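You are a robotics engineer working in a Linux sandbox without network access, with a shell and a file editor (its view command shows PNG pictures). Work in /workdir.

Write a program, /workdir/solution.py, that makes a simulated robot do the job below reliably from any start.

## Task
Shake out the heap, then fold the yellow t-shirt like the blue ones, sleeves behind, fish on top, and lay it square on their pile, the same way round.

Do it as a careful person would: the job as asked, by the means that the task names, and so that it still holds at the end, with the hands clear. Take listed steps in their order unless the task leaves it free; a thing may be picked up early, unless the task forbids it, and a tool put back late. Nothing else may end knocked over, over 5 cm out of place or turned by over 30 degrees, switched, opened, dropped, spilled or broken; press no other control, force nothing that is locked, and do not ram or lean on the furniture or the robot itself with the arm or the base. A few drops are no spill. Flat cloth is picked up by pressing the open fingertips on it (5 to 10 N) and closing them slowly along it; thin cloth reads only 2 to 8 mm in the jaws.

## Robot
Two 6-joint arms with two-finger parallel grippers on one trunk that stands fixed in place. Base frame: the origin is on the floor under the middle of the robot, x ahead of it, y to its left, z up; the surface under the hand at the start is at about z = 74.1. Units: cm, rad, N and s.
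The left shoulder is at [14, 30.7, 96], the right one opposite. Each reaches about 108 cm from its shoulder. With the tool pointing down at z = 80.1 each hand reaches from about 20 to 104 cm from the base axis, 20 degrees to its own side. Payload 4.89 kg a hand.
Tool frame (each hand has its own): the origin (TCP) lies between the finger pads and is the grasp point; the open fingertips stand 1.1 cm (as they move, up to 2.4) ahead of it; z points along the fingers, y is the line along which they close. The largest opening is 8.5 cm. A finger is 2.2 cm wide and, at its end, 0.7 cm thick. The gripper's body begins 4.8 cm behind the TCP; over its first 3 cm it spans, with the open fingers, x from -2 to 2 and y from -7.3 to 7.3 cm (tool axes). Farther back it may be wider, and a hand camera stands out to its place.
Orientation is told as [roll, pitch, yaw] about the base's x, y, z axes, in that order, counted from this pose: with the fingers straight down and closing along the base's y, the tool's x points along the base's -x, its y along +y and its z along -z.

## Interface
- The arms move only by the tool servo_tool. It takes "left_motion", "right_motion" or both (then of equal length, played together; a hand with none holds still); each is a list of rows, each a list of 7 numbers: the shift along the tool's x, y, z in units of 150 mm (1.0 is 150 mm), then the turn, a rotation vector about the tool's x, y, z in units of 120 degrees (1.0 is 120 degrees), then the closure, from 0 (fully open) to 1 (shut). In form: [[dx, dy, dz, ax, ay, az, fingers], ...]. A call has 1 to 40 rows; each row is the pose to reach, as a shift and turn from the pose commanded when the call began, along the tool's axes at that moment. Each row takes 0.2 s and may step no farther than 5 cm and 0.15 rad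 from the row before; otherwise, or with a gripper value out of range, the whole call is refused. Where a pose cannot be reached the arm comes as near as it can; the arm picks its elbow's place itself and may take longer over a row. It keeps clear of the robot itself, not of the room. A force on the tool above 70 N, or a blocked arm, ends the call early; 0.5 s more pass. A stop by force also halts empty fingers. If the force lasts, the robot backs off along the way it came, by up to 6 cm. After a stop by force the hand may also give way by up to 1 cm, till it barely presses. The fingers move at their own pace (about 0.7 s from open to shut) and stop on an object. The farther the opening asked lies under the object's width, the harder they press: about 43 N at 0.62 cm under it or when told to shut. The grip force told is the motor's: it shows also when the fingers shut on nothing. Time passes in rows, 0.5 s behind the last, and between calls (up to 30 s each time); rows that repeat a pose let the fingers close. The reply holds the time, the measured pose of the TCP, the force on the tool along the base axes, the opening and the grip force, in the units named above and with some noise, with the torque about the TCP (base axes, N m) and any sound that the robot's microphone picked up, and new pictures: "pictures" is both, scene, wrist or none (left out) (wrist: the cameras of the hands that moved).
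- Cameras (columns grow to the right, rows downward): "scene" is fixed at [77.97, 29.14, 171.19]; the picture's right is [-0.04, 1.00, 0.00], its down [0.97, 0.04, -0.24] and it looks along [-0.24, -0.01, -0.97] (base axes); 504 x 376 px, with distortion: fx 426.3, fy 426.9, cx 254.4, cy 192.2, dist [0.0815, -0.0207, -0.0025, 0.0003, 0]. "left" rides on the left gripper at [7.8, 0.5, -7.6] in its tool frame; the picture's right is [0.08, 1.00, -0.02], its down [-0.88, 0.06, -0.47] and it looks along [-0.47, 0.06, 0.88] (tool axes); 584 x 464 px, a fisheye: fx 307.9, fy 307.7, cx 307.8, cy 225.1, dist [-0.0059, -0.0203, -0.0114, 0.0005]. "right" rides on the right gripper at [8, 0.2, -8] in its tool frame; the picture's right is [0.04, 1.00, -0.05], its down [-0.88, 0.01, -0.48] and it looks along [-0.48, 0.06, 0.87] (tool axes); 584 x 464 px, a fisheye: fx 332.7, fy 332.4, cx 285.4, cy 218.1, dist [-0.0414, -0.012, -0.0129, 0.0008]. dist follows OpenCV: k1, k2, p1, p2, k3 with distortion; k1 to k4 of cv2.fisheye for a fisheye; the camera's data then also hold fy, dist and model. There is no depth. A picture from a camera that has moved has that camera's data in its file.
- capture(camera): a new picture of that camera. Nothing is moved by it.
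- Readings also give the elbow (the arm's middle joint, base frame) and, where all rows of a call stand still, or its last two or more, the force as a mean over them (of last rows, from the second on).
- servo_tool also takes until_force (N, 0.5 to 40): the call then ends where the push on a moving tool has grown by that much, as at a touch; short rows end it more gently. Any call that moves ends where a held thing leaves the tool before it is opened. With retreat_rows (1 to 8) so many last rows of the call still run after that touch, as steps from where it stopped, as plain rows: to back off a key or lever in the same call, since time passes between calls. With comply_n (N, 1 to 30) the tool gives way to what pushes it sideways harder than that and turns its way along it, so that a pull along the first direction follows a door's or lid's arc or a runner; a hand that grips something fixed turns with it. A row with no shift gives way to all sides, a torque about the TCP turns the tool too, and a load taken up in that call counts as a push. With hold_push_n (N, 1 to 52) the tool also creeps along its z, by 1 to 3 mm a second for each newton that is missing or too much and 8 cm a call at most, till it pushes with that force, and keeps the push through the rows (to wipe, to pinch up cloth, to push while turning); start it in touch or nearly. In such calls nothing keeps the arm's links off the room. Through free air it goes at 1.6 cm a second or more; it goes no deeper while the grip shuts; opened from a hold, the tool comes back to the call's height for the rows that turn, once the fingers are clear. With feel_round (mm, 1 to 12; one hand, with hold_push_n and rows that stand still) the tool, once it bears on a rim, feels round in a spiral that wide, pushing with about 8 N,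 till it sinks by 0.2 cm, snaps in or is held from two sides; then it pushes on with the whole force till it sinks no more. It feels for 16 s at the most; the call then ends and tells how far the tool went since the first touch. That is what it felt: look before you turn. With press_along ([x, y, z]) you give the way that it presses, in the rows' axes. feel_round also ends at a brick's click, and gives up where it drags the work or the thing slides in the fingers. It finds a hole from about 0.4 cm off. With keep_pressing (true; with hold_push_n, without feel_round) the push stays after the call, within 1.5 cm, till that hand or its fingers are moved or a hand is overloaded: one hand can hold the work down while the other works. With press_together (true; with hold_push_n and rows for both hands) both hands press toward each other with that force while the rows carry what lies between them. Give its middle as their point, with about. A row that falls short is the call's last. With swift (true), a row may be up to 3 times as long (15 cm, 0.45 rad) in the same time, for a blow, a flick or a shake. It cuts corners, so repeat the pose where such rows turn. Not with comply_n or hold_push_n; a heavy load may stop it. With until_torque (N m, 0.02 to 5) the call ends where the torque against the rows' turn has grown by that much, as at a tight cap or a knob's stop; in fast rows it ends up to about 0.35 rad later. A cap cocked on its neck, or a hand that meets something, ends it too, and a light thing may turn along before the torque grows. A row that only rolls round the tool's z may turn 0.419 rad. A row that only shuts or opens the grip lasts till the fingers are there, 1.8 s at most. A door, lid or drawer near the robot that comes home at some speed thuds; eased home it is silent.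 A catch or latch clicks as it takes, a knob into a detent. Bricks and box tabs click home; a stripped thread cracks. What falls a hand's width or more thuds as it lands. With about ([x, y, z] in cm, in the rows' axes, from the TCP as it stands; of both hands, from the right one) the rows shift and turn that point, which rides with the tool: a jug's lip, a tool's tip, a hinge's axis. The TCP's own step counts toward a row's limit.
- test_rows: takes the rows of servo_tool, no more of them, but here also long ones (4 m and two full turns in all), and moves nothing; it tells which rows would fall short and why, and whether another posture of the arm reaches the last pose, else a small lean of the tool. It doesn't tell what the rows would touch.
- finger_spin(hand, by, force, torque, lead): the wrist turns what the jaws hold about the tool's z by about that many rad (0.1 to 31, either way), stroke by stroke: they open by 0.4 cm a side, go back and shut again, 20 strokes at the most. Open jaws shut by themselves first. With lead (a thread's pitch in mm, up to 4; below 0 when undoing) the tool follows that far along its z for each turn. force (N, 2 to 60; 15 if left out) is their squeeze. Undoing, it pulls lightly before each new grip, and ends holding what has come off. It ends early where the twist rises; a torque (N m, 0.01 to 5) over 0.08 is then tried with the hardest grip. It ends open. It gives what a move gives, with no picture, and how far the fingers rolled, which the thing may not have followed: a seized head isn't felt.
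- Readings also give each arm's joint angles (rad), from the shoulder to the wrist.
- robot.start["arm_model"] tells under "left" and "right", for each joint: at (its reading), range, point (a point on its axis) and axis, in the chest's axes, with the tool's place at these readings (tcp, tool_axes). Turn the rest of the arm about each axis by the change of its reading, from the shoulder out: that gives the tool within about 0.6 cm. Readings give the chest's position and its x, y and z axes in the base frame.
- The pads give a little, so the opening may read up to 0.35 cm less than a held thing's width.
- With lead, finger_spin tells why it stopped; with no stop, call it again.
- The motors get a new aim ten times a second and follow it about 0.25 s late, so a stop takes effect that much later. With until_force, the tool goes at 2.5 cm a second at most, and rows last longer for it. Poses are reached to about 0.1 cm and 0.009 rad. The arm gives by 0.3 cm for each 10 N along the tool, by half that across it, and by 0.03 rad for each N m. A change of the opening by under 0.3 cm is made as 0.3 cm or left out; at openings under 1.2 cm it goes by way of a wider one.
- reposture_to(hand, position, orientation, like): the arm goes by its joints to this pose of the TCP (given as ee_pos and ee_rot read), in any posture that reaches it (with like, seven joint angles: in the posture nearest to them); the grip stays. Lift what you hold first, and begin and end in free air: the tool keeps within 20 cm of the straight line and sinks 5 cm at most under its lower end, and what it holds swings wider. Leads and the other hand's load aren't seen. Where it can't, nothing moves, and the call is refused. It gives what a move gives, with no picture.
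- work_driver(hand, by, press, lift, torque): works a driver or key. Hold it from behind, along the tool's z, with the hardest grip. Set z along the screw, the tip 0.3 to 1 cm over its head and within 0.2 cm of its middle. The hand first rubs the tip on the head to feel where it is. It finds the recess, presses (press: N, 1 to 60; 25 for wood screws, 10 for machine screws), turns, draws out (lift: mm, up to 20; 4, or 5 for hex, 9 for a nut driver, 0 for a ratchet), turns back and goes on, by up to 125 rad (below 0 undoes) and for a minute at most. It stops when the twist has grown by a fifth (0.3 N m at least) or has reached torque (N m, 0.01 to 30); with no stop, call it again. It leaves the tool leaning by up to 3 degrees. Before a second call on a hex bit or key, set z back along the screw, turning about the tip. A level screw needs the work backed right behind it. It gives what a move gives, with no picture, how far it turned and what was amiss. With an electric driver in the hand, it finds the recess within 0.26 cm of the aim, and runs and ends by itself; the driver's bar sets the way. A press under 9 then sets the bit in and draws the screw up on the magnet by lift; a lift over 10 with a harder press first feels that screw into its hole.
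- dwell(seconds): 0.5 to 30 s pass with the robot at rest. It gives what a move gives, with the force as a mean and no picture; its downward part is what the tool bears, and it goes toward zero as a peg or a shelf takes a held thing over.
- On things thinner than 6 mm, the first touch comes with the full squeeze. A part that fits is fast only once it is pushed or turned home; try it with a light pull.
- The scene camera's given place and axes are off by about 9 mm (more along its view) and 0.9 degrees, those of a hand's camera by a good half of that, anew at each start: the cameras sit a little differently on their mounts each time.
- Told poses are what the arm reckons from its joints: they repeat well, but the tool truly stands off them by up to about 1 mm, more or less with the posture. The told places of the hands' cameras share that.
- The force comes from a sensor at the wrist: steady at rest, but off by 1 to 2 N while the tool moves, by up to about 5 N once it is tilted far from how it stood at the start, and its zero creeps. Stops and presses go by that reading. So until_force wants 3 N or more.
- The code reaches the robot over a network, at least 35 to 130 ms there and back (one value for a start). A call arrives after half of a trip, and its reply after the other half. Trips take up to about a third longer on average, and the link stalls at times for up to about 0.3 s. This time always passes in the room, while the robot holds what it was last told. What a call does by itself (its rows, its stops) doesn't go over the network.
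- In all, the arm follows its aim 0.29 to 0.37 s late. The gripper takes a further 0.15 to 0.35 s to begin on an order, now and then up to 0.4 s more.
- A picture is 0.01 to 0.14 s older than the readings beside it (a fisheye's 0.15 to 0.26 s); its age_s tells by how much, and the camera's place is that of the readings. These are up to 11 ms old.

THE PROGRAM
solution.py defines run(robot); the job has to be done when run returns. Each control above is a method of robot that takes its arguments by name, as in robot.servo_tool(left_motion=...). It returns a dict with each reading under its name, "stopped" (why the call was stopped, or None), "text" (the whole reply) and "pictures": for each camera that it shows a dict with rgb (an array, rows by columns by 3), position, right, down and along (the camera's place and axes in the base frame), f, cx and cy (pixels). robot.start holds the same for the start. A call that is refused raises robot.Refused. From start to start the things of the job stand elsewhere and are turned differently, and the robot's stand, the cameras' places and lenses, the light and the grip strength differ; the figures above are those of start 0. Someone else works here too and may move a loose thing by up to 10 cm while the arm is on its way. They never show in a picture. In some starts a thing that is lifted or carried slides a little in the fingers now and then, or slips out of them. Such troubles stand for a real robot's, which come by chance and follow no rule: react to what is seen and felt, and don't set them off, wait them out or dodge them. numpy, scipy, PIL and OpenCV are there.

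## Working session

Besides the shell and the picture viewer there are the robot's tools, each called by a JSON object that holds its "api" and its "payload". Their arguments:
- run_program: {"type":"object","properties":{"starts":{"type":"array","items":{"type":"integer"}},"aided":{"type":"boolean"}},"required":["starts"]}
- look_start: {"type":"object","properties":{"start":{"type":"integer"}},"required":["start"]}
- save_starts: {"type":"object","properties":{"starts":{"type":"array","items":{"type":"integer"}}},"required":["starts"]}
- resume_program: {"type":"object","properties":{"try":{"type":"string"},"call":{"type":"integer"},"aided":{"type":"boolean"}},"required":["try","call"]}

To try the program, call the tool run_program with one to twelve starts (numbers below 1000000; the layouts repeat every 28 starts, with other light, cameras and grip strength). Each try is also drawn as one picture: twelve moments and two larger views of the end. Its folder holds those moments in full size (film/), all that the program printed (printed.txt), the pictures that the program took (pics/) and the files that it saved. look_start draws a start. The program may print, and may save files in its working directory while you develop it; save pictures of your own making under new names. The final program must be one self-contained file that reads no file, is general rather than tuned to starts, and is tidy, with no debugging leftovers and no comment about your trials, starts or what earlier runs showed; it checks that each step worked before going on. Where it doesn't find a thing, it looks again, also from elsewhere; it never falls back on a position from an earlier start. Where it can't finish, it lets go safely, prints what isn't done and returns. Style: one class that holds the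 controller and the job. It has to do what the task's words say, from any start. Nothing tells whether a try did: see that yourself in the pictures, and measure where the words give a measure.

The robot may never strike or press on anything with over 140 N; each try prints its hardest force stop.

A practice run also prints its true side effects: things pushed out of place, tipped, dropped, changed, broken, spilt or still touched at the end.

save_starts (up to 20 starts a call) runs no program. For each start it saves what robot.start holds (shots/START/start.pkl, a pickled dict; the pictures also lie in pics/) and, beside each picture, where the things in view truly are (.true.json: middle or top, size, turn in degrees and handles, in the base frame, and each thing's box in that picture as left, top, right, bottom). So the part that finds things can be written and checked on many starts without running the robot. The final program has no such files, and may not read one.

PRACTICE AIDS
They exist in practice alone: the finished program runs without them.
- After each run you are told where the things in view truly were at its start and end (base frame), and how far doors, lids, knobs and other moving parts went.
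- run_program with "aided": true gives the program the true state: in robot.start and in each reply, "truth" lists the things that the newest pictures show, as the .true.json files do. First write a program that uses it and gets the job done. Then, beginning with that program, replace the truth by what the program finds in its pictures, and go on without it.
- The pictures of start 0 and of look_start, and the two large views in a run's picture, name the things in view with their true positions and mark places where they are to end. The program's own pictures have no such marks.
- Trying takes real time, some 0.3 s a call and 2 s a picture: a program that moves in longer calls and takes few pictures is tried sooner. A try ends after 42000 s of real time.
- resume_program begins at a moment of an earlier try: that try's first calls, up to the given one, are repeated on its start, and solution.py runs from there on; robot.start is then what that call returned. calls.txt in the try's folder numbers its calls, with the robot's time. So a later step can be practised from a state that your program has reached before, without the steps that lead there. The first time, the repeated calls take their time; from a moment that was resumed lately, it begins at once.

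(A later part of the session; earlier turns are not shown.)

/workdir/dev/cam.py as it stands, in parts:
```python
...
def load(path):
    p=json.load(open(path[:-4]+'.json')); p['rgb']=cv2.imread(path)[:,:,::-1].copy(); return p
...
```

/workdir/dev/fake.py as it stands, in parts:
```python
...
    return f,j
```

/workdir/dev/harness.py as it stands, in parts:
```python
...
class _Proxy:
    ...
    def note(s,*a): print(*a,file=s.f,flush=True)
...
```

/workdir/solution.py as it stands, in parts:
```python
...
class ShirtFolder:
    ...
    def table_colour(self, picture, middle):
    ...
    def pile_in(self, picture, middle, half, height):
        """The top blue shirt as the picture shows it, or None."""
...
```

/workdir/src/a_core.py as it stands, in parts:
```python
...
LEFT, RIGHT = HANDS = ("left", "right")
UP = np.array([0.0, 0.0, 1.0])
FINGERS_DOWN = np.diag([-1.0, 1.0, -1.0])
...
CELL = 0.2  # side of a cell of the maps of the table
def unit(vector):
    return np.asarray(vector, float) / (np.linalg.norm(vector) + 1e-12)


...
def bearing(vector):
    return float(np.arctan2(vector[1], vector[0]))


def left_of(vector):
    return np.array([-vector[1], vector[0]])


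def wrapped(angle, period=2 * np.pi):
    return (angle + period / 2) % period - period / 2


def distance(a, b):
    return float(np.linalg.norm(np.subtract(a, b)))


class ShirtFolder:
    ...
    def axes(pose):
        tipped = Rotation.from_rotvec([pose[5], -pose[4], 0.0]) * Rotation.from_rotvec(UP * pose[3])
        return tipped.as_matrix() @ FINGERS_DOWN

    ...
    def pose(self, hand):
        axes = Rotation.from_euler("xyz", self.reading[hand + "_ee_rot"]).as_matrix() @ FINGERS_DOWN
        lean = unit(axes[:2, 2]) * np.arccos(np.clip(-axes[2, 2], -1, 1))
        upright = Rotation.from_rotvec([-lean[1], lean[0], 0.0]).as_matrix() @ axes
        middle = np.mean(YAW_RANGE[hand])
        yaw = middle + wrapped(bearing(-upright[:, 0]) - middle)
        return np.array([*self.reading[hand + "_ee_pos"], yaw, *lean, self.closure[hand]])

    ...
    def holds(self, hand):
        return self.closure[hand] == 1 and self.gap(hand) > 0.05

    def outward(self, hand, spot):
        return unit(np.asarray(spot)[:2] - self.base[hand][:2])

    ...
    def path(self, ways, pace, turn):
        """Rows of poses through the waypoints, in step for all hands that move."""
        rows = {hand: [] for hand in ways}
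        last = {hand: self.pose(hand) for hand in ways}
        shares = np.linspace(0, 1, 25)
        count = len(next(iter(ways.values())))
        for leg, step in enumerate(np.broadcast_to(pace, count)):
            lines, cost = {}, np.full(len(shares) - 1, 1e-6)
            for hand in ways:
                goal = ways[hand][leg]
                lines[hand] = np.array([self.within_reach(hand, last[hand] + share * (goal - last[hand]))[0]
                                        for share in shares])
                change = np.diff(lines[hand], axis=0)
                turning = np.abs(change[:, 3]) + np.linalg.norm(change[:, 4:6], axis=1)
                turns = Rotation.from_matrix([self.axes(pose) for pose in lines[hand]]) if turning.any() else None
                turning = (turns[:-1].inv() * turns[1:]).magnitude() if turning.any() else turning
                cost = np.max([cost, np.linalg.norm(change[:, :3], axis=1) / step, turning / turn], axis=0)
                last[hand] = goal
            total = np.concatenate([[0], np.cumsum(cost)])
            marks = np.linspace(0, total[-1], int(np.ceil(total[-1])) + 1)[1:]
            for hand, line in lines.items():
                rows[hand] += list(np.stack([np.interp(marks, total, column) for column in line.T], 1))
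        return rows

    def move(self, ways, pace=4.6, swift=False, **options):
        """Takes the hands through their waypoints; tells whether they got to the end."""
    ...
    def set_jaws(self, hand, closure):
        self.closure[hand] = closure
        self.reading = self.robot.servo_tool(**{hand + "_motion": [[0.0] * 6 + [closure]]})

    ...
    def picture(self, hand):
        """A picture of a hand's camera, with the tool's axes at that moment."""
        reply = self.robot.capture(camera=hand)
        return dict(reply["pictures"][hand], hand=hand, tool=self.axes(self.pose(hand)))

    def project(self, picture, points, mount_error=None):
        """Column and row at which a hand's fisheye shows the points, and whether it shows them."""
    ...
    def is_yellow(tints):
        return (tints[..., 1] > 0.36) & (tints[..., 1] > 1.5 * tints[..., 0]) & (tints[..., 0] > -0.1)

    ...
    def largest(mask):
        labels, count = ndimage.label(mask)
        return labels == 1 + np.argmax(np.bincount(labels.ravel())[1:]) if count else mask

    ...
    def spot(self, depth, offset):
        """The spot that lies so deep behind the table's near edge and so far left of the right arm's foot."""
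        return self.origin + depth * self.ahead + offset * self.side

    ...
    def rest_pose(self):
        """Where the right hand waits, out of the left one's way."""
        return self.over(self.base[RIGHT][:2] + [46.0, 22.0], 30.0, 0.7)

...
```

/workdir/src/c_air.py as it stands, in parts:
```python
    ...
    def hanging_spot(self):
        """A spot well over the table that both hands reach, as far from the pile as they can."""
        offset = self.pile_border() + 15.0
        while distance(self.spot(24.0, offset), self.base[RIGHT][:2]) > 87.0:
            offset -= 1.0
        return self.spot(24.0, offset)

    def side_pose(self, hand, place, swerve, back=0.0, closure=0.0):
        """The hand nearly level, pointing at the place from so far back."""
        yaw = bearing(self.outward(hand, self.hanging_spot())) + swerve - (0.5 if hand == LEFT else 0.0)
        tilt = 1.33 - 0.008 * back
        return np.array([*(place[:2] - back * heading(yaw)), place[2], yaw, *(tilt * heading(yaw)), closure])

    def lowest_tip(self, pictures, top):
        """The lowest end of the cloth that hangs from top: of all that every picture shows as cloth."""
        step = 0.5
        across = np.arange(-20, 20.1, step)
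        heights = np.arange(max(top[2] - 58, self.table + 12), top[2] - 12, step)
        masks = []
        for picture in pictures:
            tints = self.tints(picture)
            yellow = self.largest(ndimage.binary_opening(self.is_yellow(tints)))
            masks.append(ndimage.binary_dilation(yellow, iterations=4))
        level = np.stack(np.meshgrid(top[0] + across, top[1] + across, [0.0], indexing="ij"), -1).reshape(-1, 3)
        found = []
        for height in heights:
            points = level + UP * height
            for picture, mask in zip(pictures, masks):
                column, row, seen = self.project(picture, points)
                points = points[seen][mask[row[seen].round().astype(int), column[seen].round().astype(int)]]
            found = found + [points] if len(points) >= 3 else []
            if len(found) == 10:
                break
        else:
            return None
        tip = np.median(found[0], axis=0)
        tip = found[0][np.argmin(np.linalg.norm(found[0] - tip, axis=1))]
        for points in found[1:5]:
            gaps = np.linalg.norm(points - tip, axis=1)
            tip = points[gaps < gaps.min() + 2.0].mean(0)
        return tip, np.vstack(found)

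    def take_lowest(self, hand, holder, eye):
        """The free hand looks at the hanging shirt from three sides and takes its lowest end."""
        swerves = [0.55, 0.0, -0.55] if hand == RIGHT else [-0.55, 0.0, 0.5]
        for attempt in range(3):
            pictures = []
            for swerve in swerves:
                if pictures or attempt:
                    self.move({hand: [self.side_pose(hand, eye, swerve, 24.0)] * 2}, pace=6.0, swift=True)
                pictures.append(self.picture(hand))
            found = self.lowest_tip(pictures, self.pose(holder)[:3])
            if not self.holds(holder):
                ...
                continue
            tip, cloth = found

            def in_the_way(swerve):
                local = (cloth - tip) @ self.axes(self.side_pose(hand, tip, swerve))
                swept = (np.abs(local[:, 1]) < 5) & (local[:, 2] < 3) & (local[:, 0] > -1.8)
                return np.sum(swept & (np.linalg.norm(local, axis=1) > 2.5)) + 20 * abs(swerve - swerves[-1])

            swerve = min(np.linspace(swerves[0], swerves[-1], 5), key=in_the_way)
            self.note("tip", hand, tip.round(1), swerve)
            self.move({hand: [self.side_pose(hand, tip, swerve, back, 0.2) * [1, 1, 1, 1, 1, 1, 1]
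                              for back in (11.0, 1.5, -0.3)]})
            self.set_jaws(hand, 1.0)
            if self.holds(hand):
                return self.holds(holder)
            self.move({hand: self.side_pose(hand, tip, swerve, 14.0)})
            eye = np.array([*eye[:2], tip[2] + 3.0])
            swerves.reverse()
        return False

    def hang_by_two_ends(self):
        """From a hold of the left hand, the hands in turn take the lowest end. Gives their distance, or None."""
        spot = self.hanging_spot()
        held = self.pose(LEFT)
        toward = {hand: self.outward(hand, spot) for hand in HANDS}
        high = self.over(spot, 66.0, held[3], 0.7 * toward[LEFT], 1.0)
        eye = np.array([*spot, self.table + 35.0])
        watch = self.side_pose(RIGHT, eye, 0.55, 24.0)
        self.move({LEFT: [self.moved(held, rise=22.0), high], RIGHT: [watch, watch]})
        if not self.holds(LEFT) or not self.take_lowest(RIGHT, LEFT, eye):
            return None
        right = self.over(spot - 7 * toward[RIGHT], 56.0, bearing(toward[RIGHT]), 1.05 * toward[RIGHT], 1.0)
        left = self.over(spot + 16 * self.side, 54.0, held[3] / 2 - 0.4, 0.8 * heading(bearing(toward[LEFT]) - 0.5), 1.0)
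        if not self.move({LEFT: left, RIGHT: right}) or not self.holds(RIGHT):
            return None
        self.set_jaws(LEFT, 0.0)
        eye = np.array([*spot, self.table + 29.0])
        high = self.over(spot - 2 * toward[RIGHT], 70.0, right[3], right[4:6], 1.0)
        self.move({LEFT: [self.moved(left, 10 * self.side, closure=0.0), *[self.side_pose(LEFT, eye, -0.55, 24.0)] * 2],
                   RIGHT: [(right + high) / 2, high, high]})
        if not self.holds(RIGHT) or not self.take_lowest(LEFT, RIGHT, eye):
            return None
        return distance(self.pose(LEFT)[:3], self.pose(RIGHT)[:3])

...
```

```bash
                kind='sh'; i=int(np.argmin(np.linalg.norm(O-N,axis=1))); P=[]
                for d in(1,-1):
                    j=i
                    while distance(O[j%len(O)],N)<10.5: j+=d
                    P.append(O[j%len(O)])
            else: return s.note('FAIL kind')
            P.sort(key=lambda q:-s.offset(q)); ac=unit(P[0]-P[1]); inw=-left_of(ac); s.note(kind,P)
            if kind=='hem':
                poses={LEFT:s.pinch_pose(LEFT,P[0]+1.5*inw-1.0*ac,ac,yaw_near=0,play=.8),RIGHT:s.pinch_pose(RIGHT,P[1]+1.5*inw+1.0*ac,ac,yaw_near=0,play=1.2)}
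            else:
                poses={LEFT:s.pinch_pose(LEFT,P[0]+inw,inw,yaw_near=-1.2,play=.8),RIGHT:s.pinch_pose(RIGHT,P[1]+inw,inw,yaw_near=1.5,play=1.2)}
            if any(v is None for v in poses.values()): return s.note('FAIL reach',poses)
            s.note('poses',{h:v.round(2) for h,v in poses.items()})
            if not s.pinch(poses): return s.note('FAIL pinch')
            span=distance(poses[LEFT][:2],poses[RIGHT][:2]); turn=wrapped(bearing(s.side)-bearing(ac))
            yaws={h:float(np.clip(poses[h][3]+turn,*YAW_RANGE[h])) for h in HANDS}
            if kind=='hem':
                m=s.lay_away(max(span,27),37,yaws)
                if m is None: return s.note('FAIL lay')
                continue
            b=s.pile_border(); A=s.spot(43,b+17); E=s.spot(4,b+25); d=unit(E-A); ac=-left_of(d); span=max(span,20)
            yaws={h:float(np.clip(yaws[h]+wrapped(bearing(ac)-bearing(s.side)),*YAW_RANGE[h])) for h in HANDS}
            st=[s.pair(E-k*d,ac,span,h,yaws) for k,h in((28,52),(44,43),(39,38),(4,5),(0,3))]
            if not(s.carry(st[:1]) and s.shake() and s.carry(st[1:])): return s.note('FAIL lay2')
            s.let_go({LEFT:d,RIGHT:d})
            c=s.find_cloth(E-19*d); s.note('FINAL',c['area'],len(c['fish'])*.04); return
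E
cat > dev/mk.sh <<'E'
#!/bin/bash
cd /workdir; cat src/[a-y]_*.py dev/harness.py $1 > solution.py; python3 -m py_compile solution.py; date
E
chmod +x dev/mk.sh; dev/mk.sh dev/x1.py
cat > dev/fake.py <<'E'
# kinematic stand-in: checks row limits and reach of a program offline
import sys,pickle,json; sys.path.insert(0,'/workdir/dev')
import numpy as np
from base import Arm,Rot,rpy,R0
class Fake:
    class Refused(Exception): pass
    def __init__(s,n,quiet=False):
        s.start=pickle.load(open(f'/workdir/shots/{n}/start.pkl','rb')); s.things=json.load(open(f'/workdir/shots/{n}/pics/000_scene.true.json'))['things']
        s.st=dict(s.start); s.arm={h:Arm(s.start['arm_model'][h],np.array([0,0,96.])) for h in('left','right')}; s.q={h:s.arm[h].at for h in s.arm}
        s.zt=s.things[1]['centre'][2]-3.1; s.n=n; s.warn=[]
    def links(s,h):
        p,R,P,A=s.arm[h].fk(s.q[h]); c=p-24.2*R[:,2]
        seg=[(P[2],P[3],4.5),(P[3],P[4],5),(P[4],c,5),(c,p-9*R[:,2],4.5),(p-9*R[:,2],p,2),(p+R@[9,0,-9],p+R@[9,0,-9.1],3),(p+R@[-9,0,-16],p+R@[-9,0,-16.1],3),(p+R@[0,5,-6],p+R@[0,-5,-6],2)]
        return np.array([[*(a+f*(b-a)),r] for a,b,r in seg for f in np.linspace(0,1,8)])
    def servo_tool(s,left_motion=None,right_motion=None,swift=False,until_force=None,**k):
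        import traceback
        who='<'.join([f.name for f in traceback.extract_stack()[::-1] if f.name not in('servo_tool','call','move','carry','look_from')][:2])
        s.st=dict(s.st,stopped=None,text=''); M={h:m for h,m in(('left',left_motion),('right',right_motion)) if m}
        S={h:(np.array(s.st[h+'_ee_pos']),rpy(*s.st[h+'_ee_rot'])) for h in M}; prev=dict(S); f=3 if swift else 1; W={}
        n=len(next(iter(M.values()))); assert n<=40 and all(len(m)==n for m in M.values())
        for i in range(n):
            for h,m in M.items():
                r=np.array(m[i]); p=S[h][0]+S[h][1]@r[:3]*15; R=S[h][1]@Rot.from_rotvec(r[3:6]*np.radians(120)).as_matrix()
                if np.linalg.norm(p-prev[h][0])>5*f or Rot.from_matrix(prev[h][1].T@R).magnitude()>.15*f or not 0<=r[6]<=1: raise s.Refused(f'{who} {h} row {i}')
                prev[h]=(p,R); q,e=s.arm[h].ik(p,R,s.q[h])
                if e>.3: W[h+' short']=max(W.get(h+' short',0),round(e,1))
                if np.abs(q-s.q[h]).max()>.45*(1.5 if swift else 1): W[h+' jump']=max(W.get(h+' jump',0),round(np.abs(q-s.q[h]).max(),2))
                if abs(np.sin(q[4]))<.2: W[h+' sing']=round(q[4],2)
                if q[2]>2.7: W[h+' tight']=round(q[2],2)
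                s.q[h]=q; s.st[h+'_ee_pos']=list(p); s.st[h+'_ee_rot']=list(Rot.from_matrix(R@R0).as_euler('xyz')); s.st[h+'_finger_gap']=max(.2,8.5*(1-r[6]))
                if until_force and p[2]<s.zt+2.3: s.st['stopped']='touch'; return s.st
            a,b=s.links('left'),s.links('right'); d=(np.linalg.norm(a[:,None,:3]-b[None,:,:3],axis=2)-a[:,None,3]-b[None,:,3]).min()
            if d<2.5: W['near']=min(W.get('near',9),round(d,1))
        s.st['time']=round(s.st['time']+n*.2+.6,1)
        if W: s.warn.append((who,{k:float(v) for k,v in W.items()}))
        return s.st
    def capture(s,camera): return dict(pictures={camera:s.start['pictures'][camera]})
def setup(mod,n):
    f=Fake(n); j=mod.ShirtFolder(f); j.note=lambda *a:None; j.table=f.zt
    o,a=pickle.load(open('/workdir/dev/edges.pkl','rb'))[n]; j.origin=o; j.ahead=mod.heading(a); j.side=mod.left_of(j.ahead)
    t=f.things[1]; j.pile=dict(centre=np.array(t['centre'][:2]),fish=np.array(t['centre'][:2]),along=mod.heading(np.radians(t['yaw']+90)),height=4.2,length=22.9,width=18.9)
    j.white={h:np.full(3,200.) for h in mod.HANDS}
    return f,j
E
cat > dev/t1.py <<'E'
import sys; sys.path[:0]=['/workdir','/workdir/dev']
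import solution as S; from fake import *; from solution import *
for n in [0,2,10,15,21,27]:
    f,s=setup(S,n)
    s.move({RIGHT:s.rest_pose()})
    for yaw, height in ((0.0, 36.0), (-1.6, 30.0), (-1.6, 17.0), (0.0, 17.0), (1.6, 17.0), (1.6, 30.0)): s.look_from(LEFT, s.viewpoint(LEFT, s.pile["fish"], height, yaw))
    spot=s.hanging_spot(); eye=np.array([*spot,s.table+35]); p=s.over(f.things[0]['centre'],6.2,0,closure=1)
    s.move({LEFT:s.moved(p,rise=12),RIGHT:s.side_pose(RIGHT,eye,.55,30)}); s.move({LEFT:p}); t0=f.st['time']
    s.lowest_tip=lambda pics,top:(top+[3,2,-32 if pics[0]['hand']==RIGHT else -44],np.zeros((3,3)))
    span=s.hang_by_two_ends(); a=bearing(s.ahead); m=s.lay_away(span+2.5,30,{LEFT:a-1.4,RIGHT:a+1.4})
    print(n,spot.round(),round(f.st['time']-t0),f.warn)
E
python3 dev/t1.py
```

```text
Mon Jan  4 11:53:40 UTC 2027
0 [67. 20.] 32 [('take_lowest<hang_by_two_ends', {'left jump': 0.73, 'left tight': 2.86}), ('take_lowest<hang_by_two_ends', {'left tight': 2.78})]
2 [68.  6.] 32 [('<module>', {'near': -3.2}), ('<module>', {'near': -8.5}), ('<module>', {'near': -8.4}), ('<module>', {'near': -6.4}), ('<module>', {'near': -3.5}), ('<module>', {'near': -4.7}), ('<module>', {'near': -1.3})]
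10 [70. 17.] 32 [('<module>', {'near': 0.0}), ('<module>', {'near': 2.0}), ('take_lowest<hang_by_two_ends', {'left jump': 0.76, 'left tight': 2.77})]
15 [60. 25.] 31 [('<module>', {'near': -1.9}), ('<module>', {'near': -3.7}), ('<module>', {'near': -0.8}), ('take_lowest<hang_by_two_ends', {'left short': 2.6}), ('take_lowest<hang_by_two_ends', {'left short': 5.8, 'left jump': 1.67, 'left tight': 2.74})]
21 [68. 18.] 32 [('take_lowest<hang_by_two_ends', {'left jump': 0.76, 'left tight': 2.83}), ('take_lowest<hang_by_two_ends', {'left tight': 2.75})]
27 [59. 27.] 31 [('take_lowest<hang_by_two_ends', {'left short': 3.9, 'left jump': 0.76}), ('take_lowest<hang_by_two_ends', {'left short': 6.6, 'left jump': 2.36, 'left tight': 2.78})]
```

```bash
cd /workdir; python3 - <<'E'
import re
s=open('src/a_core.py').read()
s=s.replace("self.base[RIGHT][:2] + [46.0, 22.0], 30.0, 0.7","self.base[RIGHT][:2] + [42.0, -8.0], 32.0, 0.4")
s=s.replace("""                turning = np.abs(change[:, 3]) + np.linalg.norm(change[:, 4:6], axis=1)
                turns = Rotation.from_matrix([self.axes(pose) for pose in lines[hand]]) if turning.any() else None
                turning = (turns[:-1].inv() * turns[1:]).magnitude() if turning.any() else turning
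""","""                turns = Rotation.from_matrix(self.axes(lines[hand]))
                turning = (turns[:-1].inv() * turns[1:]).magnitude()
""")
s=s.replace("""        tipped = Rotation.from_rotvec([pose[5], -pose[4], 0.0]) * Rotation.from_rotvec(UP * pose[3])
        return tipped.as_matrix() @ FINGERS_DOWN""","""        tipped = Rotation.from_rotvec(pose[..., [5, 4, 3]] * [1, -1, 0]) * Rotation.from_rotvec(UP * pose[..., 3:4])
        return tipped.as_matrix() @ FINGERS_DOWN""")
open('src/a_core.py','w').write(s)
s=open('src/c_air.py').read()
s=s.replace("""        yaw = bearing(self.outward(hand, self.hanging_spot())) + swerve - (0.5 if hand == LEFT else 0.0)
        tilt = 1.33 - 0.008 * back
""","""        yaw = bearing(self.outward(hand, self.hanging_spot())) + swerve
        tilt = (1.2 if hand == LEFT else 1.33) - 0.008 * back
""")
s=s.replace("[-0.55, 0.0, 0.5]","[-1.7, -1.2, -0.7]").replace("self.side_pose(LEFT, eye, -0.55, 24.0)","self.side_pose(LEFT, eye, -1.7, 24.0)")
s=s.replace("np.linspace(swerves[0], swerves[-1], 5)","np.linspace(-0.55, 0.55, 5) - (0.6 if hand == LEFT else 0.0)").replace(" * [1, 1, 1, 1, 1, 1, 1]","")
open('src/c_air.py','w').write(s)
E
dev/mk.sh dev/x1.py; python3 dev/t1.py; cat > dev/t2.py <<'E'
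import sys,glob,re,time; sys.path[:0]=['/workdir','/workdir/dev']
import solution as S; from fake import *; from solution import *; import cam
for n in range(12):
    f,s=setup(S,n); d=f'runs/006_start{n}/'
    for h,sp in((LEFT,[60,55]),(RIGHT,[66,4])): s.white[h]=s.table_colour(dict(f.start['pictures'][h],hand=h,tool=np.eye(3)),np.array(sp))
    caps=[eval(l[l.index('('):]) for l in open(d+'log.txt') if ' cap ' in l and 'None' not in l]
    for h,top,k in((RIGHT,58,1),(LEFT,68,3)):
        pics=[dict(cam.load(x),hand=h,tool=np.eye(3)) for x in sorted(glob.glob(d+f'pics/*{h}.png'))[1:3]]
        t=time.time(); r=s.lowest_tip(pics,np.array([66,20,s.table+top])); oc=np.array(caps[k][0])
        print(n,h,r and r[0].round(1),oc[oc[:,2].argmin()],round(time.time()-t,2),end=' | ')
    p=s.pile_in(dict(f.start['pictures'][RIGHT],hand=RIGHT,tool=np.eye(3)),s.spot(30,45),45,4.0)
    print(p and ((p['centre']-s.pile['centre']).round(1),round(np.degrees(bearing(p['along'])-bearing(s.pile['along']))),round(p['length'],1),round(p['width'],1)))
E
python3 dev/t2.py
```

```text
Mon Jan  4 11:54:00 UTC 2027
0 [67. 20.] 32 [('take_lowest<hang_by_two_ends', {'left jump': 0.73})]
2 [68.  6.] 32 []
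10 [70. 17.] 32 [('take_lowest<hang_by_two_ends', {'left jump': 0.69})]
15 [60. 25.] 31 [('lay_away<<module>', {'left jump': 0.45})]
21 [68. 18.] 33 [('take_lowest<hang_by_two_ends', {'left jump': 0.72})]
27 [59. 27.] 32 []
0 right [ 68.4  18.2 107.6] [ 70.   20.7 105.7] 0.05 | 0 left [70.4 22.8 98.6] [70.5 17.6 97.6] 0.03 | (array([-0.6, -0.7]), 0, np.float64(21.6), np.float64(17.8))
1 right [ 65.3  13.4 107.1] [ 69.   13.8 107.1] 0.04 | 1 left [74.9 20.5 95.1] [63.5 25.7 94.1] 0.03 | (array([-1.3, -0.4]), 0, np.float64(21.0), np.float64(17.6))
2 right [ 58.9  12.6 106.5] [ 60.2  22.6 105.9] 0.03 | 2 left [72.8 24.2 98.5] [68.6 25.7 96.7] 0.03 | (array([-0.6,  0.8]), 0, np.float64(21.0), np.float64(17.6))
3 right [ 62.   15.  110.2] [ 69.8  18.3 111.7] 0.04 | 3 left [ 66.5  25.5 101.2] [63.8 26.8 99.6] 0.03 | (array([-0.9,  0.3]), 0, np.float64(21.0), np.float64(18.0))
4 right [ 60.9  19.4 106.1] [ 61.8  22.9 105. ] 0.03 | 4 left [64.6 17.2 97.6] [63.  19.8 96. ] 0.03 | (array([-1.5,  0.4]), 0, np.float64(21.0), np.float64(17.5))
5 right [70.4 23.2 98.8] [69.5 24.5 97.7] 0.03 | 5 left [ 75.   26.2 101.3] [73.1 27.2 99.5] 0.03 | (array([-1.4, -1.1]), 1, np.float64(21.6), np.float64(17.9))
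6 right [ 69.8  10.7 107.3] [ 75.2  12.  105.8] 0.04 | 6 left [84.2 16.5 93.3] [71.2 28.2 93.8] 0.03 | (array([-0.6, -0. ]), 0, np.float64(21.1), np.float64(17.7))
7 right [ 68.2  17.1 105.3] [ 69.   17.  104.9] 0.04 | 7 left [ 69.8  27.9 100.8] [70.1 28.9 99.5] 0.03 | None
8 right [ 64.   21.7 104.6] [ 63.5  21.8 102. ] 0.03 | 8 left [73.3 17.7 98.6] [65.1 22.2 96.2] 0.03 | (array([-0.2, -0.4]), 0, np.float64(21.6), np.float64(18.2))
9 right [ 67.   14.5 105. ] [ 67.9  13.2 103.6] 0.03 | 9 left [ 70.   26.5 101. ] [67.6 27.6 98.1] 0.03 | (array([-1.2,  0.4]), 0, np.float64(21.6), np.float64(18.5))
10 right [ 64.5  15.1 105.6] [ 76.9  21.7 106.4] 0.04 | 10 left [ 60.2  21.8 100.1] [60.7 20.4 97.8] 0.03 | (array([-1.7,  0.1]), 0, np.float64(21.4), np.float64(18.3))
11 right [ 67.1  16.2 101.7] [67.8 13.9 99.8] 0.03 | 11 left [68.1 23.8 97.7] [67.5 24.6 95.8] 0.03 | (array([-0.9,  0.8]), -1, np.float64(21.1), np.float64(17.8))
```

```bash
cd /workdir; python3 - <<'E'
s=open('src/c_air.py').read()
a=s.index("    def lowest_tip("); b=s.index("    def hang_by_two_ends")
s=s[:a]+'''    def silhouette(self, picture):
        """The hanging shirt in a picture: its mask, and its shading within the mask."""
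        tints = self.tints(picture)
        mask = ndimage.binary_fill_holes(self.largest(ndimage.binary_opening(self.is_yellow(tints))))
        shading = np.clip(tints[..., 2] - np.median(tints[..., 2][mask]), -0.7, 0.7) if mask.any() else 0.0
        return cv2.GaussianBlur(np.dstack([mask, 1.5 * shading * mask]).astype(np.float32), (0, 0), 1.5)

    def sample(self, picture, image, points):
        column, row, _ = self.project(picture, points.reshape(len(points), -1, 3))
        values = cv2.remap(image, column.astype(np.float32), row.astype(np.float32), cv2.INTER_LINEAR)
        return values.reshape(*points.shape[:-1], -1)

    def low_ends(self, picture, silhouette, top):
        """The lowest ends of the hanging shirt, put on the upright plane through top that faces the camera."""
        across = np.array([*left_of(unit((top - picture["position"])[:2])), 0.0])
        drops = np.arange(12.0, min(58.0, top[2] - self.table - 12), CELL)
        plane = top + np.arange(-20, 20, CELL)[:, None, None] * across - drops[None, :, None] * UP
        mask = self.sample(picture, silhouette, plane)[..., 0] > 0.5
        lowest = ndimage.gaussian_filter1d((mask * np.arange(len(drops))).max(1).astype(float), 2.0)
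        ends = (lowest == ndimage.maximum_filter1d(lowest, 21)) & (lowest > max(lowest.max() - 1.5 / CELL, 0))
        return [plane[column, np.flatnonzero(mask[column])[-1]] for column in np.flatnonzero(ends & mask.any(1))]

    def lowest_tip(self, pictures, top):
        """Where to take the hanging shirt's lowest end. Its range is that at which the pictures agree on it."""
        silhouettes = [self.silhouette(picture) for picture in pictures]
        camera = np.array(pictures[1]["position"])
        found = []
        for end in self.low_ends(pictures[1], silhouettes[1], top):
            ray = unit(end - camera)
            aside, above = np.meshgrid(np.arange(-3.6, 3.7, CELL), np.arange(-1.4, 4.1, CELL))
            patch = aside[..., None] * unit([*left_of(ray[:2]), 0.0]) + above[..., None] * UP
            weight = np.exp(-(aside ** 2 + (above - 1) ** 2) / 10)
            scales = 1 + np.arange(-16, 16, 0.4) / distance(end, camera)
            points = camera + scales[:, None, None, None] * (end + patch - camera)
            looks = [self.sample(picture, image, points) for picture, image in zip(pictures, silhouettes)]
            cost = sum(np.sqrt((np.square(look - looks[1]).sum(-1) * weight).sum((1, 2)) / weight.sum())
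                       for look in looks)
            best = np.argmin(cost)
            held = (looks[1][best, ..., 0] > 0.5) & (above < 2.0) & (np.abs(aside) < 2.6)
            tip = points[best][held].mean(0) + UP * (1.7 - above[held].mean())
            found.append((cost[best] + 0.1 * tip[2], tip))
        return min(found, key=lambda entry: entry[0])[1] if found else None

    def take_lowest(self, hand, holder, eye):
        """The free hand looks at the hanging shirt from three sides and takes its lowest end."""
        swerves = [0.5, 0.0, -0.5] if hand == RIGHT else [-1.7, -1.25, -0.8]
        for attempt in range(3):
            top = self.pose(holder)[:3]
            pictures = []
            for swerve in swerves:
                if pictures or attempt:
                    self.move({hand: [self.side_pose(hand, eye, swerve, 24.0)] * 2}, pace=6.0, swift=True)
                pictures.append(self.picture(hand))
                ends = self.low_ends(pictures[-1], self.silhouette(pictures[-1]), top)
                if ends:
                    eye = eye + UP * (min(end[2] for end in ends) - pictures[-1]["position"][2])
                    eye[2] = max(eye[2], self.table + 20.0)
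                if not self.holds(holder):
                    return False
            swerves.reverse()
            tip = self.lowest_tip(pictures, top)
            if tip is None or tip[2] < self.table + 17.0:
                continue
            easiest = -0.6 if hand == LEFT else 0.0
            inward = wrapped(bearing(top - tip) - bearing(self.outward(hand, top)) - easiest)
            swerve = easiest + 0.5 * np.sin(inward)
            self.note("tip", hand, tip.round(1), swerve)
            self.move({hand: [self.side_pose(hand, tip, swerve, back, 0.15) for back in (11.0, 1.5, -0.4)]})
            self.set_jaws(hand, 1.0)
            if self.holds(hand):
                return self.holds(holder)
            self.move({hand: self.side_pose(hand, tip, swerve, 14.0)})
        return False

'''+s[b:]
s=s.replace("eye, 0.55, 24.0","eye, 0.5, 24.0")
open('src/c_air.py','w').write(s)
E
sed -i 's/r and r\[0\].round(1)/r.round(1)/' dev/t2.py; sed -i 's/^    p=s.pile_in.*//; s/^    print(p and.*/    print()/' dev/t2.py
sed -i 's/:(top+\[3,2,-32 if pics\[0\]\[.hand.\]==RIGHT else -44\],np.zeros((3,3)))/:top+[3,2,-32 if pics[0]["hand"]==RIGHT else -44]/' dev/t1.py
dev/mk.sh dev/x1.py; python3 dev/t2.py; python3 dev/t1.py
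```

```text
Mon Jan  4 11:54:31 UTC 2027
0 right [ 69.   19.  107.6] [ 70.   20.7 105.7] 0.05 | 0 left [69.  23.6 99. ] [70.5 17.6 97.6] 0.05 | 
1 right [ 69.4  14.6 107.4] [ 69.   13.8 107.1] 0.04 | 1 left [68.9 24.1 95.8] [63.5 25.7 94.1] 0.04 | 
2 right [ 59.4  21.3 107. ] [ 60.2  22.6 105.9] 0.05 | 2 left [71.4 24.8 98.7] [68.6 25.7 96.7] 0.05 | 
3 right [ 64.7  25.7 112.5] [ 69.8  18.3 111.7] 0.05 | 3 left [ 66.5  25.4 101.4] [63.8 26.8 99.6] 0.05 | 
4 right [ 60.6  21.4 106. ] [ 61.8  22.9 105. ] 0.04 | 4 left [62.8 19.  97.9] [63.  19.8 96. ] 0.04 | 
5 right [70.1 22.7 99.1] [69.5 24.5 97.7] 0.04 | 5 left [ 77.2  25.1 101.9] [73.1 27.2 99.5] 0.04 | 
6 right [ 76.   12.3 107.9] [ 75.2  12.  105.8] 0.04 | 6 left [73.3 27.5 95.7] [71.2 28.2 93.8] 0.05 | 
7 right [ 69.1  17.2 105.8] [ 69.   17.  104.9] 0.04 | 7 left [ 68.9  28.5 100.8] [70.1 28.9 99.5] 0.04 | 
8 right [ 63.2  21.4 104.2] [ 63.5  21.8 102. ] 0.04 | 8 left [72.7 18.1 98.7] [65.1 22.2 96.2] 0.04 | 
9 right [ 67.4  14.3 105. ] [ 67.9  13.2 103.6] 0.04 | 9 left [ 68.9  27.2 100.7] [67.6 27.6 98.1] 0.04 | 
10 right [ 73.5  18.8 106.4] [ 76.9  21.7 106.4] 0.04 | 10 left [60.3 21.3 99.8] [60.7 20.4 97.8] 0.04 | 
11 right [ 67.4  15.4 101.5] [67.8 13.9 99.8] 0.04 | 11 left [66.8 24.5 97.6] [67.5 24.6 95.8] 0.04 | 
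0 [67. 20.] 34 []
2 [68.  6.] 33 []
10 [70. 17.] 32 []
15 [60. 25.] 32 []
21 [68. 18.] 36 []
27 [59. 27.] 33 []
```

{"api": "run_program", "payload": {"starts": [0,2,3,4,6,8,10,12,15,18,21,27], "aided": true}}

```text
start 0: the program ran to its end; ended at 93 s after 49 calls; force stops 0; side effects: none; picture: runs/008_start0/film.png
truly, at the start (base frame, cm): yellow t-shirt middle [72.0, 29.4, 76.9], its own corners (two of the hem, then the upper outer ends) [[82.2, 30.1, 74.3], [78.3, 23.7, 74.3], [75.3, 19.5, 75.5], [69.3, 35.0, 74.2]], the middle of its top edge [68.4, 25.2, 76.1], 21% lying open; folded blue t-shirt middle [71.6, 5.4, 77.2], turned -90.0 degrees; folded blue t-shirt middle [72.6, 5.6, 75.1], turned -93.0 degrees
truly, at the end (base frame, cm): yellow t-shirt middle [71.9, 36.6, 75.6], its own corners (two of the hem, then the upper outer ends) [[78.3, 60.8, 75.1], [60.0, 46.3, 74.4], [77.4, 17.5, 74.2], [56.8, 37.3, 75.0]], the middle of its top edge [75.5, 21.9, 75.2], 48% lying open

start 2: the program ran to its end; ended at 118 s after 57 calls; force stops 0; side effects: none; picture: runs/008_start2/film.png
truly, at the start (base frame, cm): yellow t-shirt middle [75.1, 14.9, 77.4], its own corners (two of the hem, then the upper outer ends) [[68.4, 16.4, 74.2], [73.9, 15.2, 74.2], [75.9, 5.2, 74.1], [71.1, 24.2, 74.6]], the middle of its top edge [83.9, 12.5, 74.2], 20% lying open; folded blue t-shirt middle [62.3, -20.4, 77.1], turned -114.0 degrees; folded blue t-shirt middle [63.2, -20.8, 75.0], turned -116.0 degrees
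truly, at the end (base frame, cm): yellow t-shirt middle [65.2, 13.6, 74.5], its own corners (two of the hem, then the upper outer ends) [[79.9, -7.3, 75.3], [92.0, 19.7, 75.2], [66.9, 31.8, 76.6], [50.2, 2.0, 74.7]], the middle of its top edge [47.9, 20.8, 74.2], 88% lying open; folded blue t-shirt middle [62.3, -20.4, 77.1], turned -114.0 degrees

start 3: the program ran to its end; ended at 126 s after 59 calls; force stops 0; side effects: none; picture: runs/008_start3/film.png
truly, at the start (base frame, cm): yellow t-shirt middle [69.4, 39.6, 76.4], its own corners (two of the hem, then the upper outer ends) [[68.0, 45.5, 73.4], [69.7, 40.3, 73.4], [69.1, 35.5, 73.3], [62.9, 46.1, 73.3]], the middle of its top edge [70.2, 32.4, 74.3], 21% lying open; folded blue t-shirt middle [63.0, 10.6, 76.3], turned -108.0 degrees; folded blue t-shirt middle [63.9, 11.2, 74.2], turned -111.0 degrees
truly, at the end (base frame, cm): yellow t-shirt middle [88.6, 43.2, 75.5], its own corners (two of the hem, then the upper outer ends) [[94.3, 58.1, 73.8], [91.1, 34.8, 73.4], [87.6, 22.6, 74.5], [83.2, 59.8, 74.5]], the middle of its top edge [88.4, 37.8, 77.4], 29% lying open
truly, parts that move: second window handle turns from 0 (shut) to 90 (open) degrees: 0 at the start, 0 to 0 on the way, 0 at the end

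start 4: the program ran to its end; ended at 122 s after 59 calls; force stops 0; side effects: none; picture: runs/008_start4/film.png
truly, at the start (base frame, cm): yellow t-shirt middle [70.5, 37.9, 77.6], its own corners (two of the hem, then the upper outer ends) [[63.8, 34.7, 74.7], [69.4, 33.3, 74.7], [74.8, 28.7, 74.6], [63.2, 44.4, 75.1]], the middle of its top edge [79.9, 37.6, 74.7], 19% lying open; folded blue t-shirt middle [70.6, -1.6, 77.7], turned -88.0 degrees; folded blue t-shirt middle [71.6, -1.4, 75.5], turned -91.0 degrees
truly, at the end (base frame, cm): yellow t-shirt middle [61.7, 29.3, 75.1], its own corners (two of the hem, then the upper outer ends) [[81.1, 16.9, 75.0], [86.2, 40.8, 75.7], [60.4, 41.8, 76.4], [50.6, 17.1, 75.1]], the middle of its top edge [42.8, 32.0, 74.7], 82% lying open

start 6: the program ran to its end; ended at 97 s after 49 calls; force stops 0; side effects: none; picture: runs/008_start6/film.png
truly, at the start (base frame, cm): yellow t-shirt middle [74.4, 38.0, 77.9], its own corners (two of the hem, then the upper outer ends) [[79.9, 43.7, 74.9], [74.0, 39.2, 79.3], [75.5, 50.0, 75.2], [78.1, 30.8, 75.3]], the middle of its top edge [66.0, 43.8, 75.0], 19% lying open; folded blue t-shirt middle [63.9, 3.6, 77.9], turned -105.0 degrees; folded blue t-shirt middle [64.8, 3.3, 75.8], turned -107.0 degrees
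truly, at the end (base frame, cm): yellow t-shirt middle [74.6, 35.9, 75.9], its own corners (two of the hem, then the upper outer ends) [[82.8, 58.1, 74.9], [64.2, 52.2, 75.4], [68.0, 17.4, 75.2], [59.7, 33.8, 75.7]], the middle of its top edge [78.9, 18.6, 75.2], 50% lying open

start 8: the program ran to its end; ended at 124 s after 57 calls; force stops 0; side effects: none; picture: runs/008_start8/film.png
truly, at the start (base frame, cm): yellow t-shirt middle [73.2, 27.6, 76.6], its own corners (two of the hem, then the upper outer ends) [[81.7, 25.0, 73.8], [76.2, 26.7, 73.7], [73.5, 37.0, 73.7], [81.1, 19.4, 74.2]], the middle of its top edge [65.5, 28.8, 73.7], 20% lying open; folded blue t-shirt middle [67.0, -2.4, 76.7], turned -76.0 degrees; folded blue t-shirt middle [68.0, -1.3, 74.6], turned -79.0 degrees
truly, at the end (base frame, cm): yellow t-shirt middle [64.6, 32.4, 74.1], its own corners (two of the hem, then the upper outer ends) [[90.3, 43.5, 73.9], [82.9, 12.9, 74.8], [50.2, 12.3, 73.7], [60.1, 47.6, 74.4]], the middle of its top edge [45.6, 36.6, 73.8], 90% lying open

start 10: the program ran to its end; ended at 124 s after 57 calls; force stops 0; side effects: none; picture: runs/008_start10/film.png
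truly, at the start (base frame, cm): yellow t-shirt middle [77.4, 26.9, 76.2], its own corners (two of the hem, then the upper outer ends) [[81.1, 24.3, 73.2], [80.1, 29.8, 73.3], [79.2, 38.6, 74.5], [86.4, 25.4, 74.5]], the middle of its top edge [71.7, 30.1, 77.8], 17% lying open; folded blue t-shirt middle [68.3, -2.5, 76.2], turned -127.0 degrees; folded blue t-shirt middle [69.3, -2.3, 74.1], turned -130.0 degrees
truly, at the end (base frame, cm): yellow t-shirt middle [69.5, 32.3, 73.6], its own corners (two of the hem, then the upper outer ends) [[95.3, 34.8, 74.4], [82.9, 11.3, 73.3], [55.4, 22.8, 73.2], [66.7, 46.6, 73.2]], the middle of its top edge [52.8, 41.5, 73.3], 87% lying open

start 12: the program ran to its end; ended at 124 s after 57 calls; force stops 0; side effects: none; picture: runs/008_start12/film.png
truly, at the start (base frame, cm): yellow t-shirt middle [71.7, 40.8, 77.4], its own corners (two of the hem, then the upper outer ends) [[77.8, 37.2, 73.9], [76.7, 45.4, 73.9], [68.1, 38.4, 73.9], [77.7, 32.5, 74.3]], the middle of its top edge [72.5, 39.0, 74.8], 19% lying open; folded blue t-shirt middle [59.4, 8.7, 76.9], turned -112.0 degrees; folded blue t-shirt middle [60.3, 9.1, 74.8], turned -114.0 degrees
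truly, at the end (base frame, cm): yellow t-shirt middle [60.4, 44.7, 74.3], its own corners (two of the hem, then the upper outer ends) [[85.0, 57.5, 74.3], [78.9, 29.5, 73.9], [46.1, 28.6, 73.9], [53.6, 60.1, 74.4]], the middle of its top edge [41.4, 46.6, 73.9], 89% lying open

start 15: the program ran to its end; ended at 118 s after 57 calls; force stops 0; side effects: none; picture: runs/008_start15/film.png
truly, at the start (base frame, cm): yellow t-shirt middle [64.0, 32.8, 76.9], its own corners (two of the hem, then the upper outer ends) [[63.9, 28.9, 73.6], [61.6, 34.2, 73.7], [61.1, 42.3, 73.6], [70.2, 30.1, 73.6]], the middle of its top edge [63.2, 36.5, 78.8], 18% lying open; folded blue t-shirt middle [60.6, -2.5, 76.6], turned -94.0 degrees; folded blue t-shirt middle [61.6, -2.4, 74.5], turned -97.0 degrees
truly, at the end (base frame, cm): yellow t-shirt middle [54.3, 29.7, 74.1], its own corners (two of the hem, then the upper outer ends) [[76.1, 13.8, 74.3], [75.7, 42.0, 75.2], [44.9, 44.9, 73.6], [47.0, 15.9, 73.6]], the middle of its top edge [34.9, 30.7, 73.7], 88% lying open

start 18: the program ran to its end; ended at 125 s after 59 calls; force stops 0; side effects: none; picture: runs/008_start18/film.png
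truly, at the start (base frame, cm): yellow t-shirt middle [75.4, 28.0, 77.2], its own corners (two of the hem, then the upper outer ends) [[82.3, 27.3, 74.0], [76.7, 28.0, 74.0], [73.6, 37.6, 73.9], [80.5, 19.3, 74.4]], the middle of its top edge [66.5, 29.5, 74.0], 21% lying open; folded blue t-shirt middle [75.7, -1.3, 77.0], turned -62.0 degrees; folded blue t-shirt middle [76.3, -0.8, 74.8], turned -65.0 degrees
truly, at the end (base frame, cm): yellow t-shirt middle [64.2, 34.4, 74.9], its own corners (two of the hem, then the upper outer ends) [[71.4, 52.7, 74.0], [57.8, 46.4, 74.0], [53.4, 23.0, 73.9], [79.3, 24.0, 74.4]], the middle of its top edge [55.0, 25.9, 74.0], 62% lying open

start 21: the program ran to its end; ended at 98 s after 51 calls; force stops 0; side effects: none; picture: runs/008_start21/film.png
truly, at the start (base frame, cm): yellow t-shirt middle [74.1, 36.5, 76.3], its own corners (two of the hem, then the upper outer ends) [[74.3, 42.7, 73.3], [73.7, 36.6, 73.2], [76.7, 30.5, 73.2], [67.2, 39.9, 73.2]], the middle of its top edge [75.6, 30.0, 75.7], 20% lying open; folded blue t-shirt middle [62.0, 11.3, 76.2], turned -116.0 degrees; folded blue t-shirt middle [63.0, 11.6, 74.1], turned -118.0 degrees
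truly, at the end (base frame, cm): yellow t-shirt middle [79.0, 47.8, 74.3], its own corners (two of the hem, then the upper outer ends) [[81.4, 26.1, 73.3], [82.3, 27.8, 76.1], [67.1, 59.4, 73.8], [66.8, 50.2, 73.9]], the middle of its top edge [84.8, 67.7, 73.2], 37% lying open

start 27: the program ran to its end; ended at 94 s after 62 calls; force stops 0; side effects: fish tee is still touched; picture: runs/008_start27/film.png
truly, at the start (base frame, cm): yellow t-shirt middle [58.8, 43.0, 77.9], its own corners (two of the hem, then the upper outer ends) [[52.5, 42.4, 74.8], [63.7, 44.1, 74.8], [67.1, 41.3, 74.8], [60.2, 46.1, 75.4]], the middle of its top edge [66.7, 46.0, 77.4], 17% lying open; folded blue t-shirt middle [58.9, 13.4, 77.8], turned -111.0 degrees; folded blue t-shirt middle [59.6, 13.8, 75.7], turned -113.0 degrees
truly, at the end (base frame, cm): yellow t-shirt middle [60.4, 26.4, 123.1], its own corners (two of the hem, then the upper outer ends) [[57.3, 23.1, 144.6], [55.7, 21.8, 123.7], [67.6, 26.7, 102.4], [53.0, 21.4, 118.0]], the middle of its top edge [65.2, 24.4, 108.5], 12% lying open; folded blue t-shirt middle [58.9, 13.4, 77.8], turned -111.0 degrees; folded blue t-shirt middle [59.6, 13.8, 75.7], turned -113.0 degrees
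```

```bash
cd /workdir; for d in $(ls -dv runs/008_*); do echo "$d $(grep real= $d/log.txt | tail -1 | grep -o 't=.* real=[0-9]*') $(grep -E '^(FAIL|FINAL|span|LAY|Trace)' $d/log.txt | cut -c1-42 | tr '\n' ';')"; done; grep -hE "TEXT|STOP" runs/008_*/log.txt | grep -v touch_table | cut -c1-260 | sort | uniq | head
```

```text
runs/008_start0 t=93.3 real=862 span 37.79736763320959;LAY 0 depths [35. 17. 34. 14.] 32.0 area 7;FAIL kind;
runs/008_start2 t=118.2 real=1031 span 43.672594381373784;LAY 0 depths [18. 37.  9. 39.] 17.0 area 9;FINAL 1355.8800000000003 25.2;
runs/008_start3 t=126.3 real=1069 span 46.31920659942265;LAY 0 depths [39. 24. 35.  8.] 14.0 area 1;FINAL 412.2800000000001 7.48;
runs/008_start4 t=121.9 real=1066 span 45.59663474424402;LAY 0 depths [23. 37.  5. 38.] 15.0 area 1;FINAL 1224.2000000000003 28.32;
runs/008_start6 t=97.1 real=945 span 36.397270502058255;LAY 0 depths [36. 18. 24. 14.] 34.0 area 7;FAIL kind;
runs/008_start8 t=124.3 real=1010 span 43.54039388889356;LAY 0 depths [36. 16. 37. 12.] 17.0 area 8;FINAL 1279.4800000000002 0.0;
runs/008_start10 t=123.9 real=1071 span 42.309598201826496;LAY 0 depths [27. 46. 14. 36.] 18.0 area 8;FINAL 1308.0800000000002 0.0;
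runs/008_start12 t=123.6 real=1149 span 42.732027801170396;LAY 0 depths [39. 17. 38. 14.] 19.0 area 8;FINAL 1353.2800000000002 0.0;
runs/008_start15 t=118.1 real=1037 span 41.745338661939265;LAY 0 depths [37. 18. 38. 14.] 17.0 area 8;FINAL 1343.9600000000003 33.08;
runs/008_start18 t=124.4 real=1059 span 42.61446820036594;LAY 0 depths [36. 26. 37. 34.] 25.0 area 5;FINAL 938.8400000000001 0.0;
runs/008_start21 t=97.9 real=964 span 37.85977680863953;LAY 0 depths [37. 37. 20. 20.] 37.0 area 5;FAIL kind;
runs/008_start27 t=94.3 real=742 FAIL hang;
    TEXT ['right hand out of reach, approached as far as the arm can: row 6 (row 6: joint 3 at its end (1 is at the shoulder); short by 1.3 cm and 0.035 rad)']
    TEXT ['right hand out of reach, approached as far as the arm can: row 9 (row 9: joint 3 at its end (1 is at the shoulder); short by 3.3 cm and 0.035 rad)']
```

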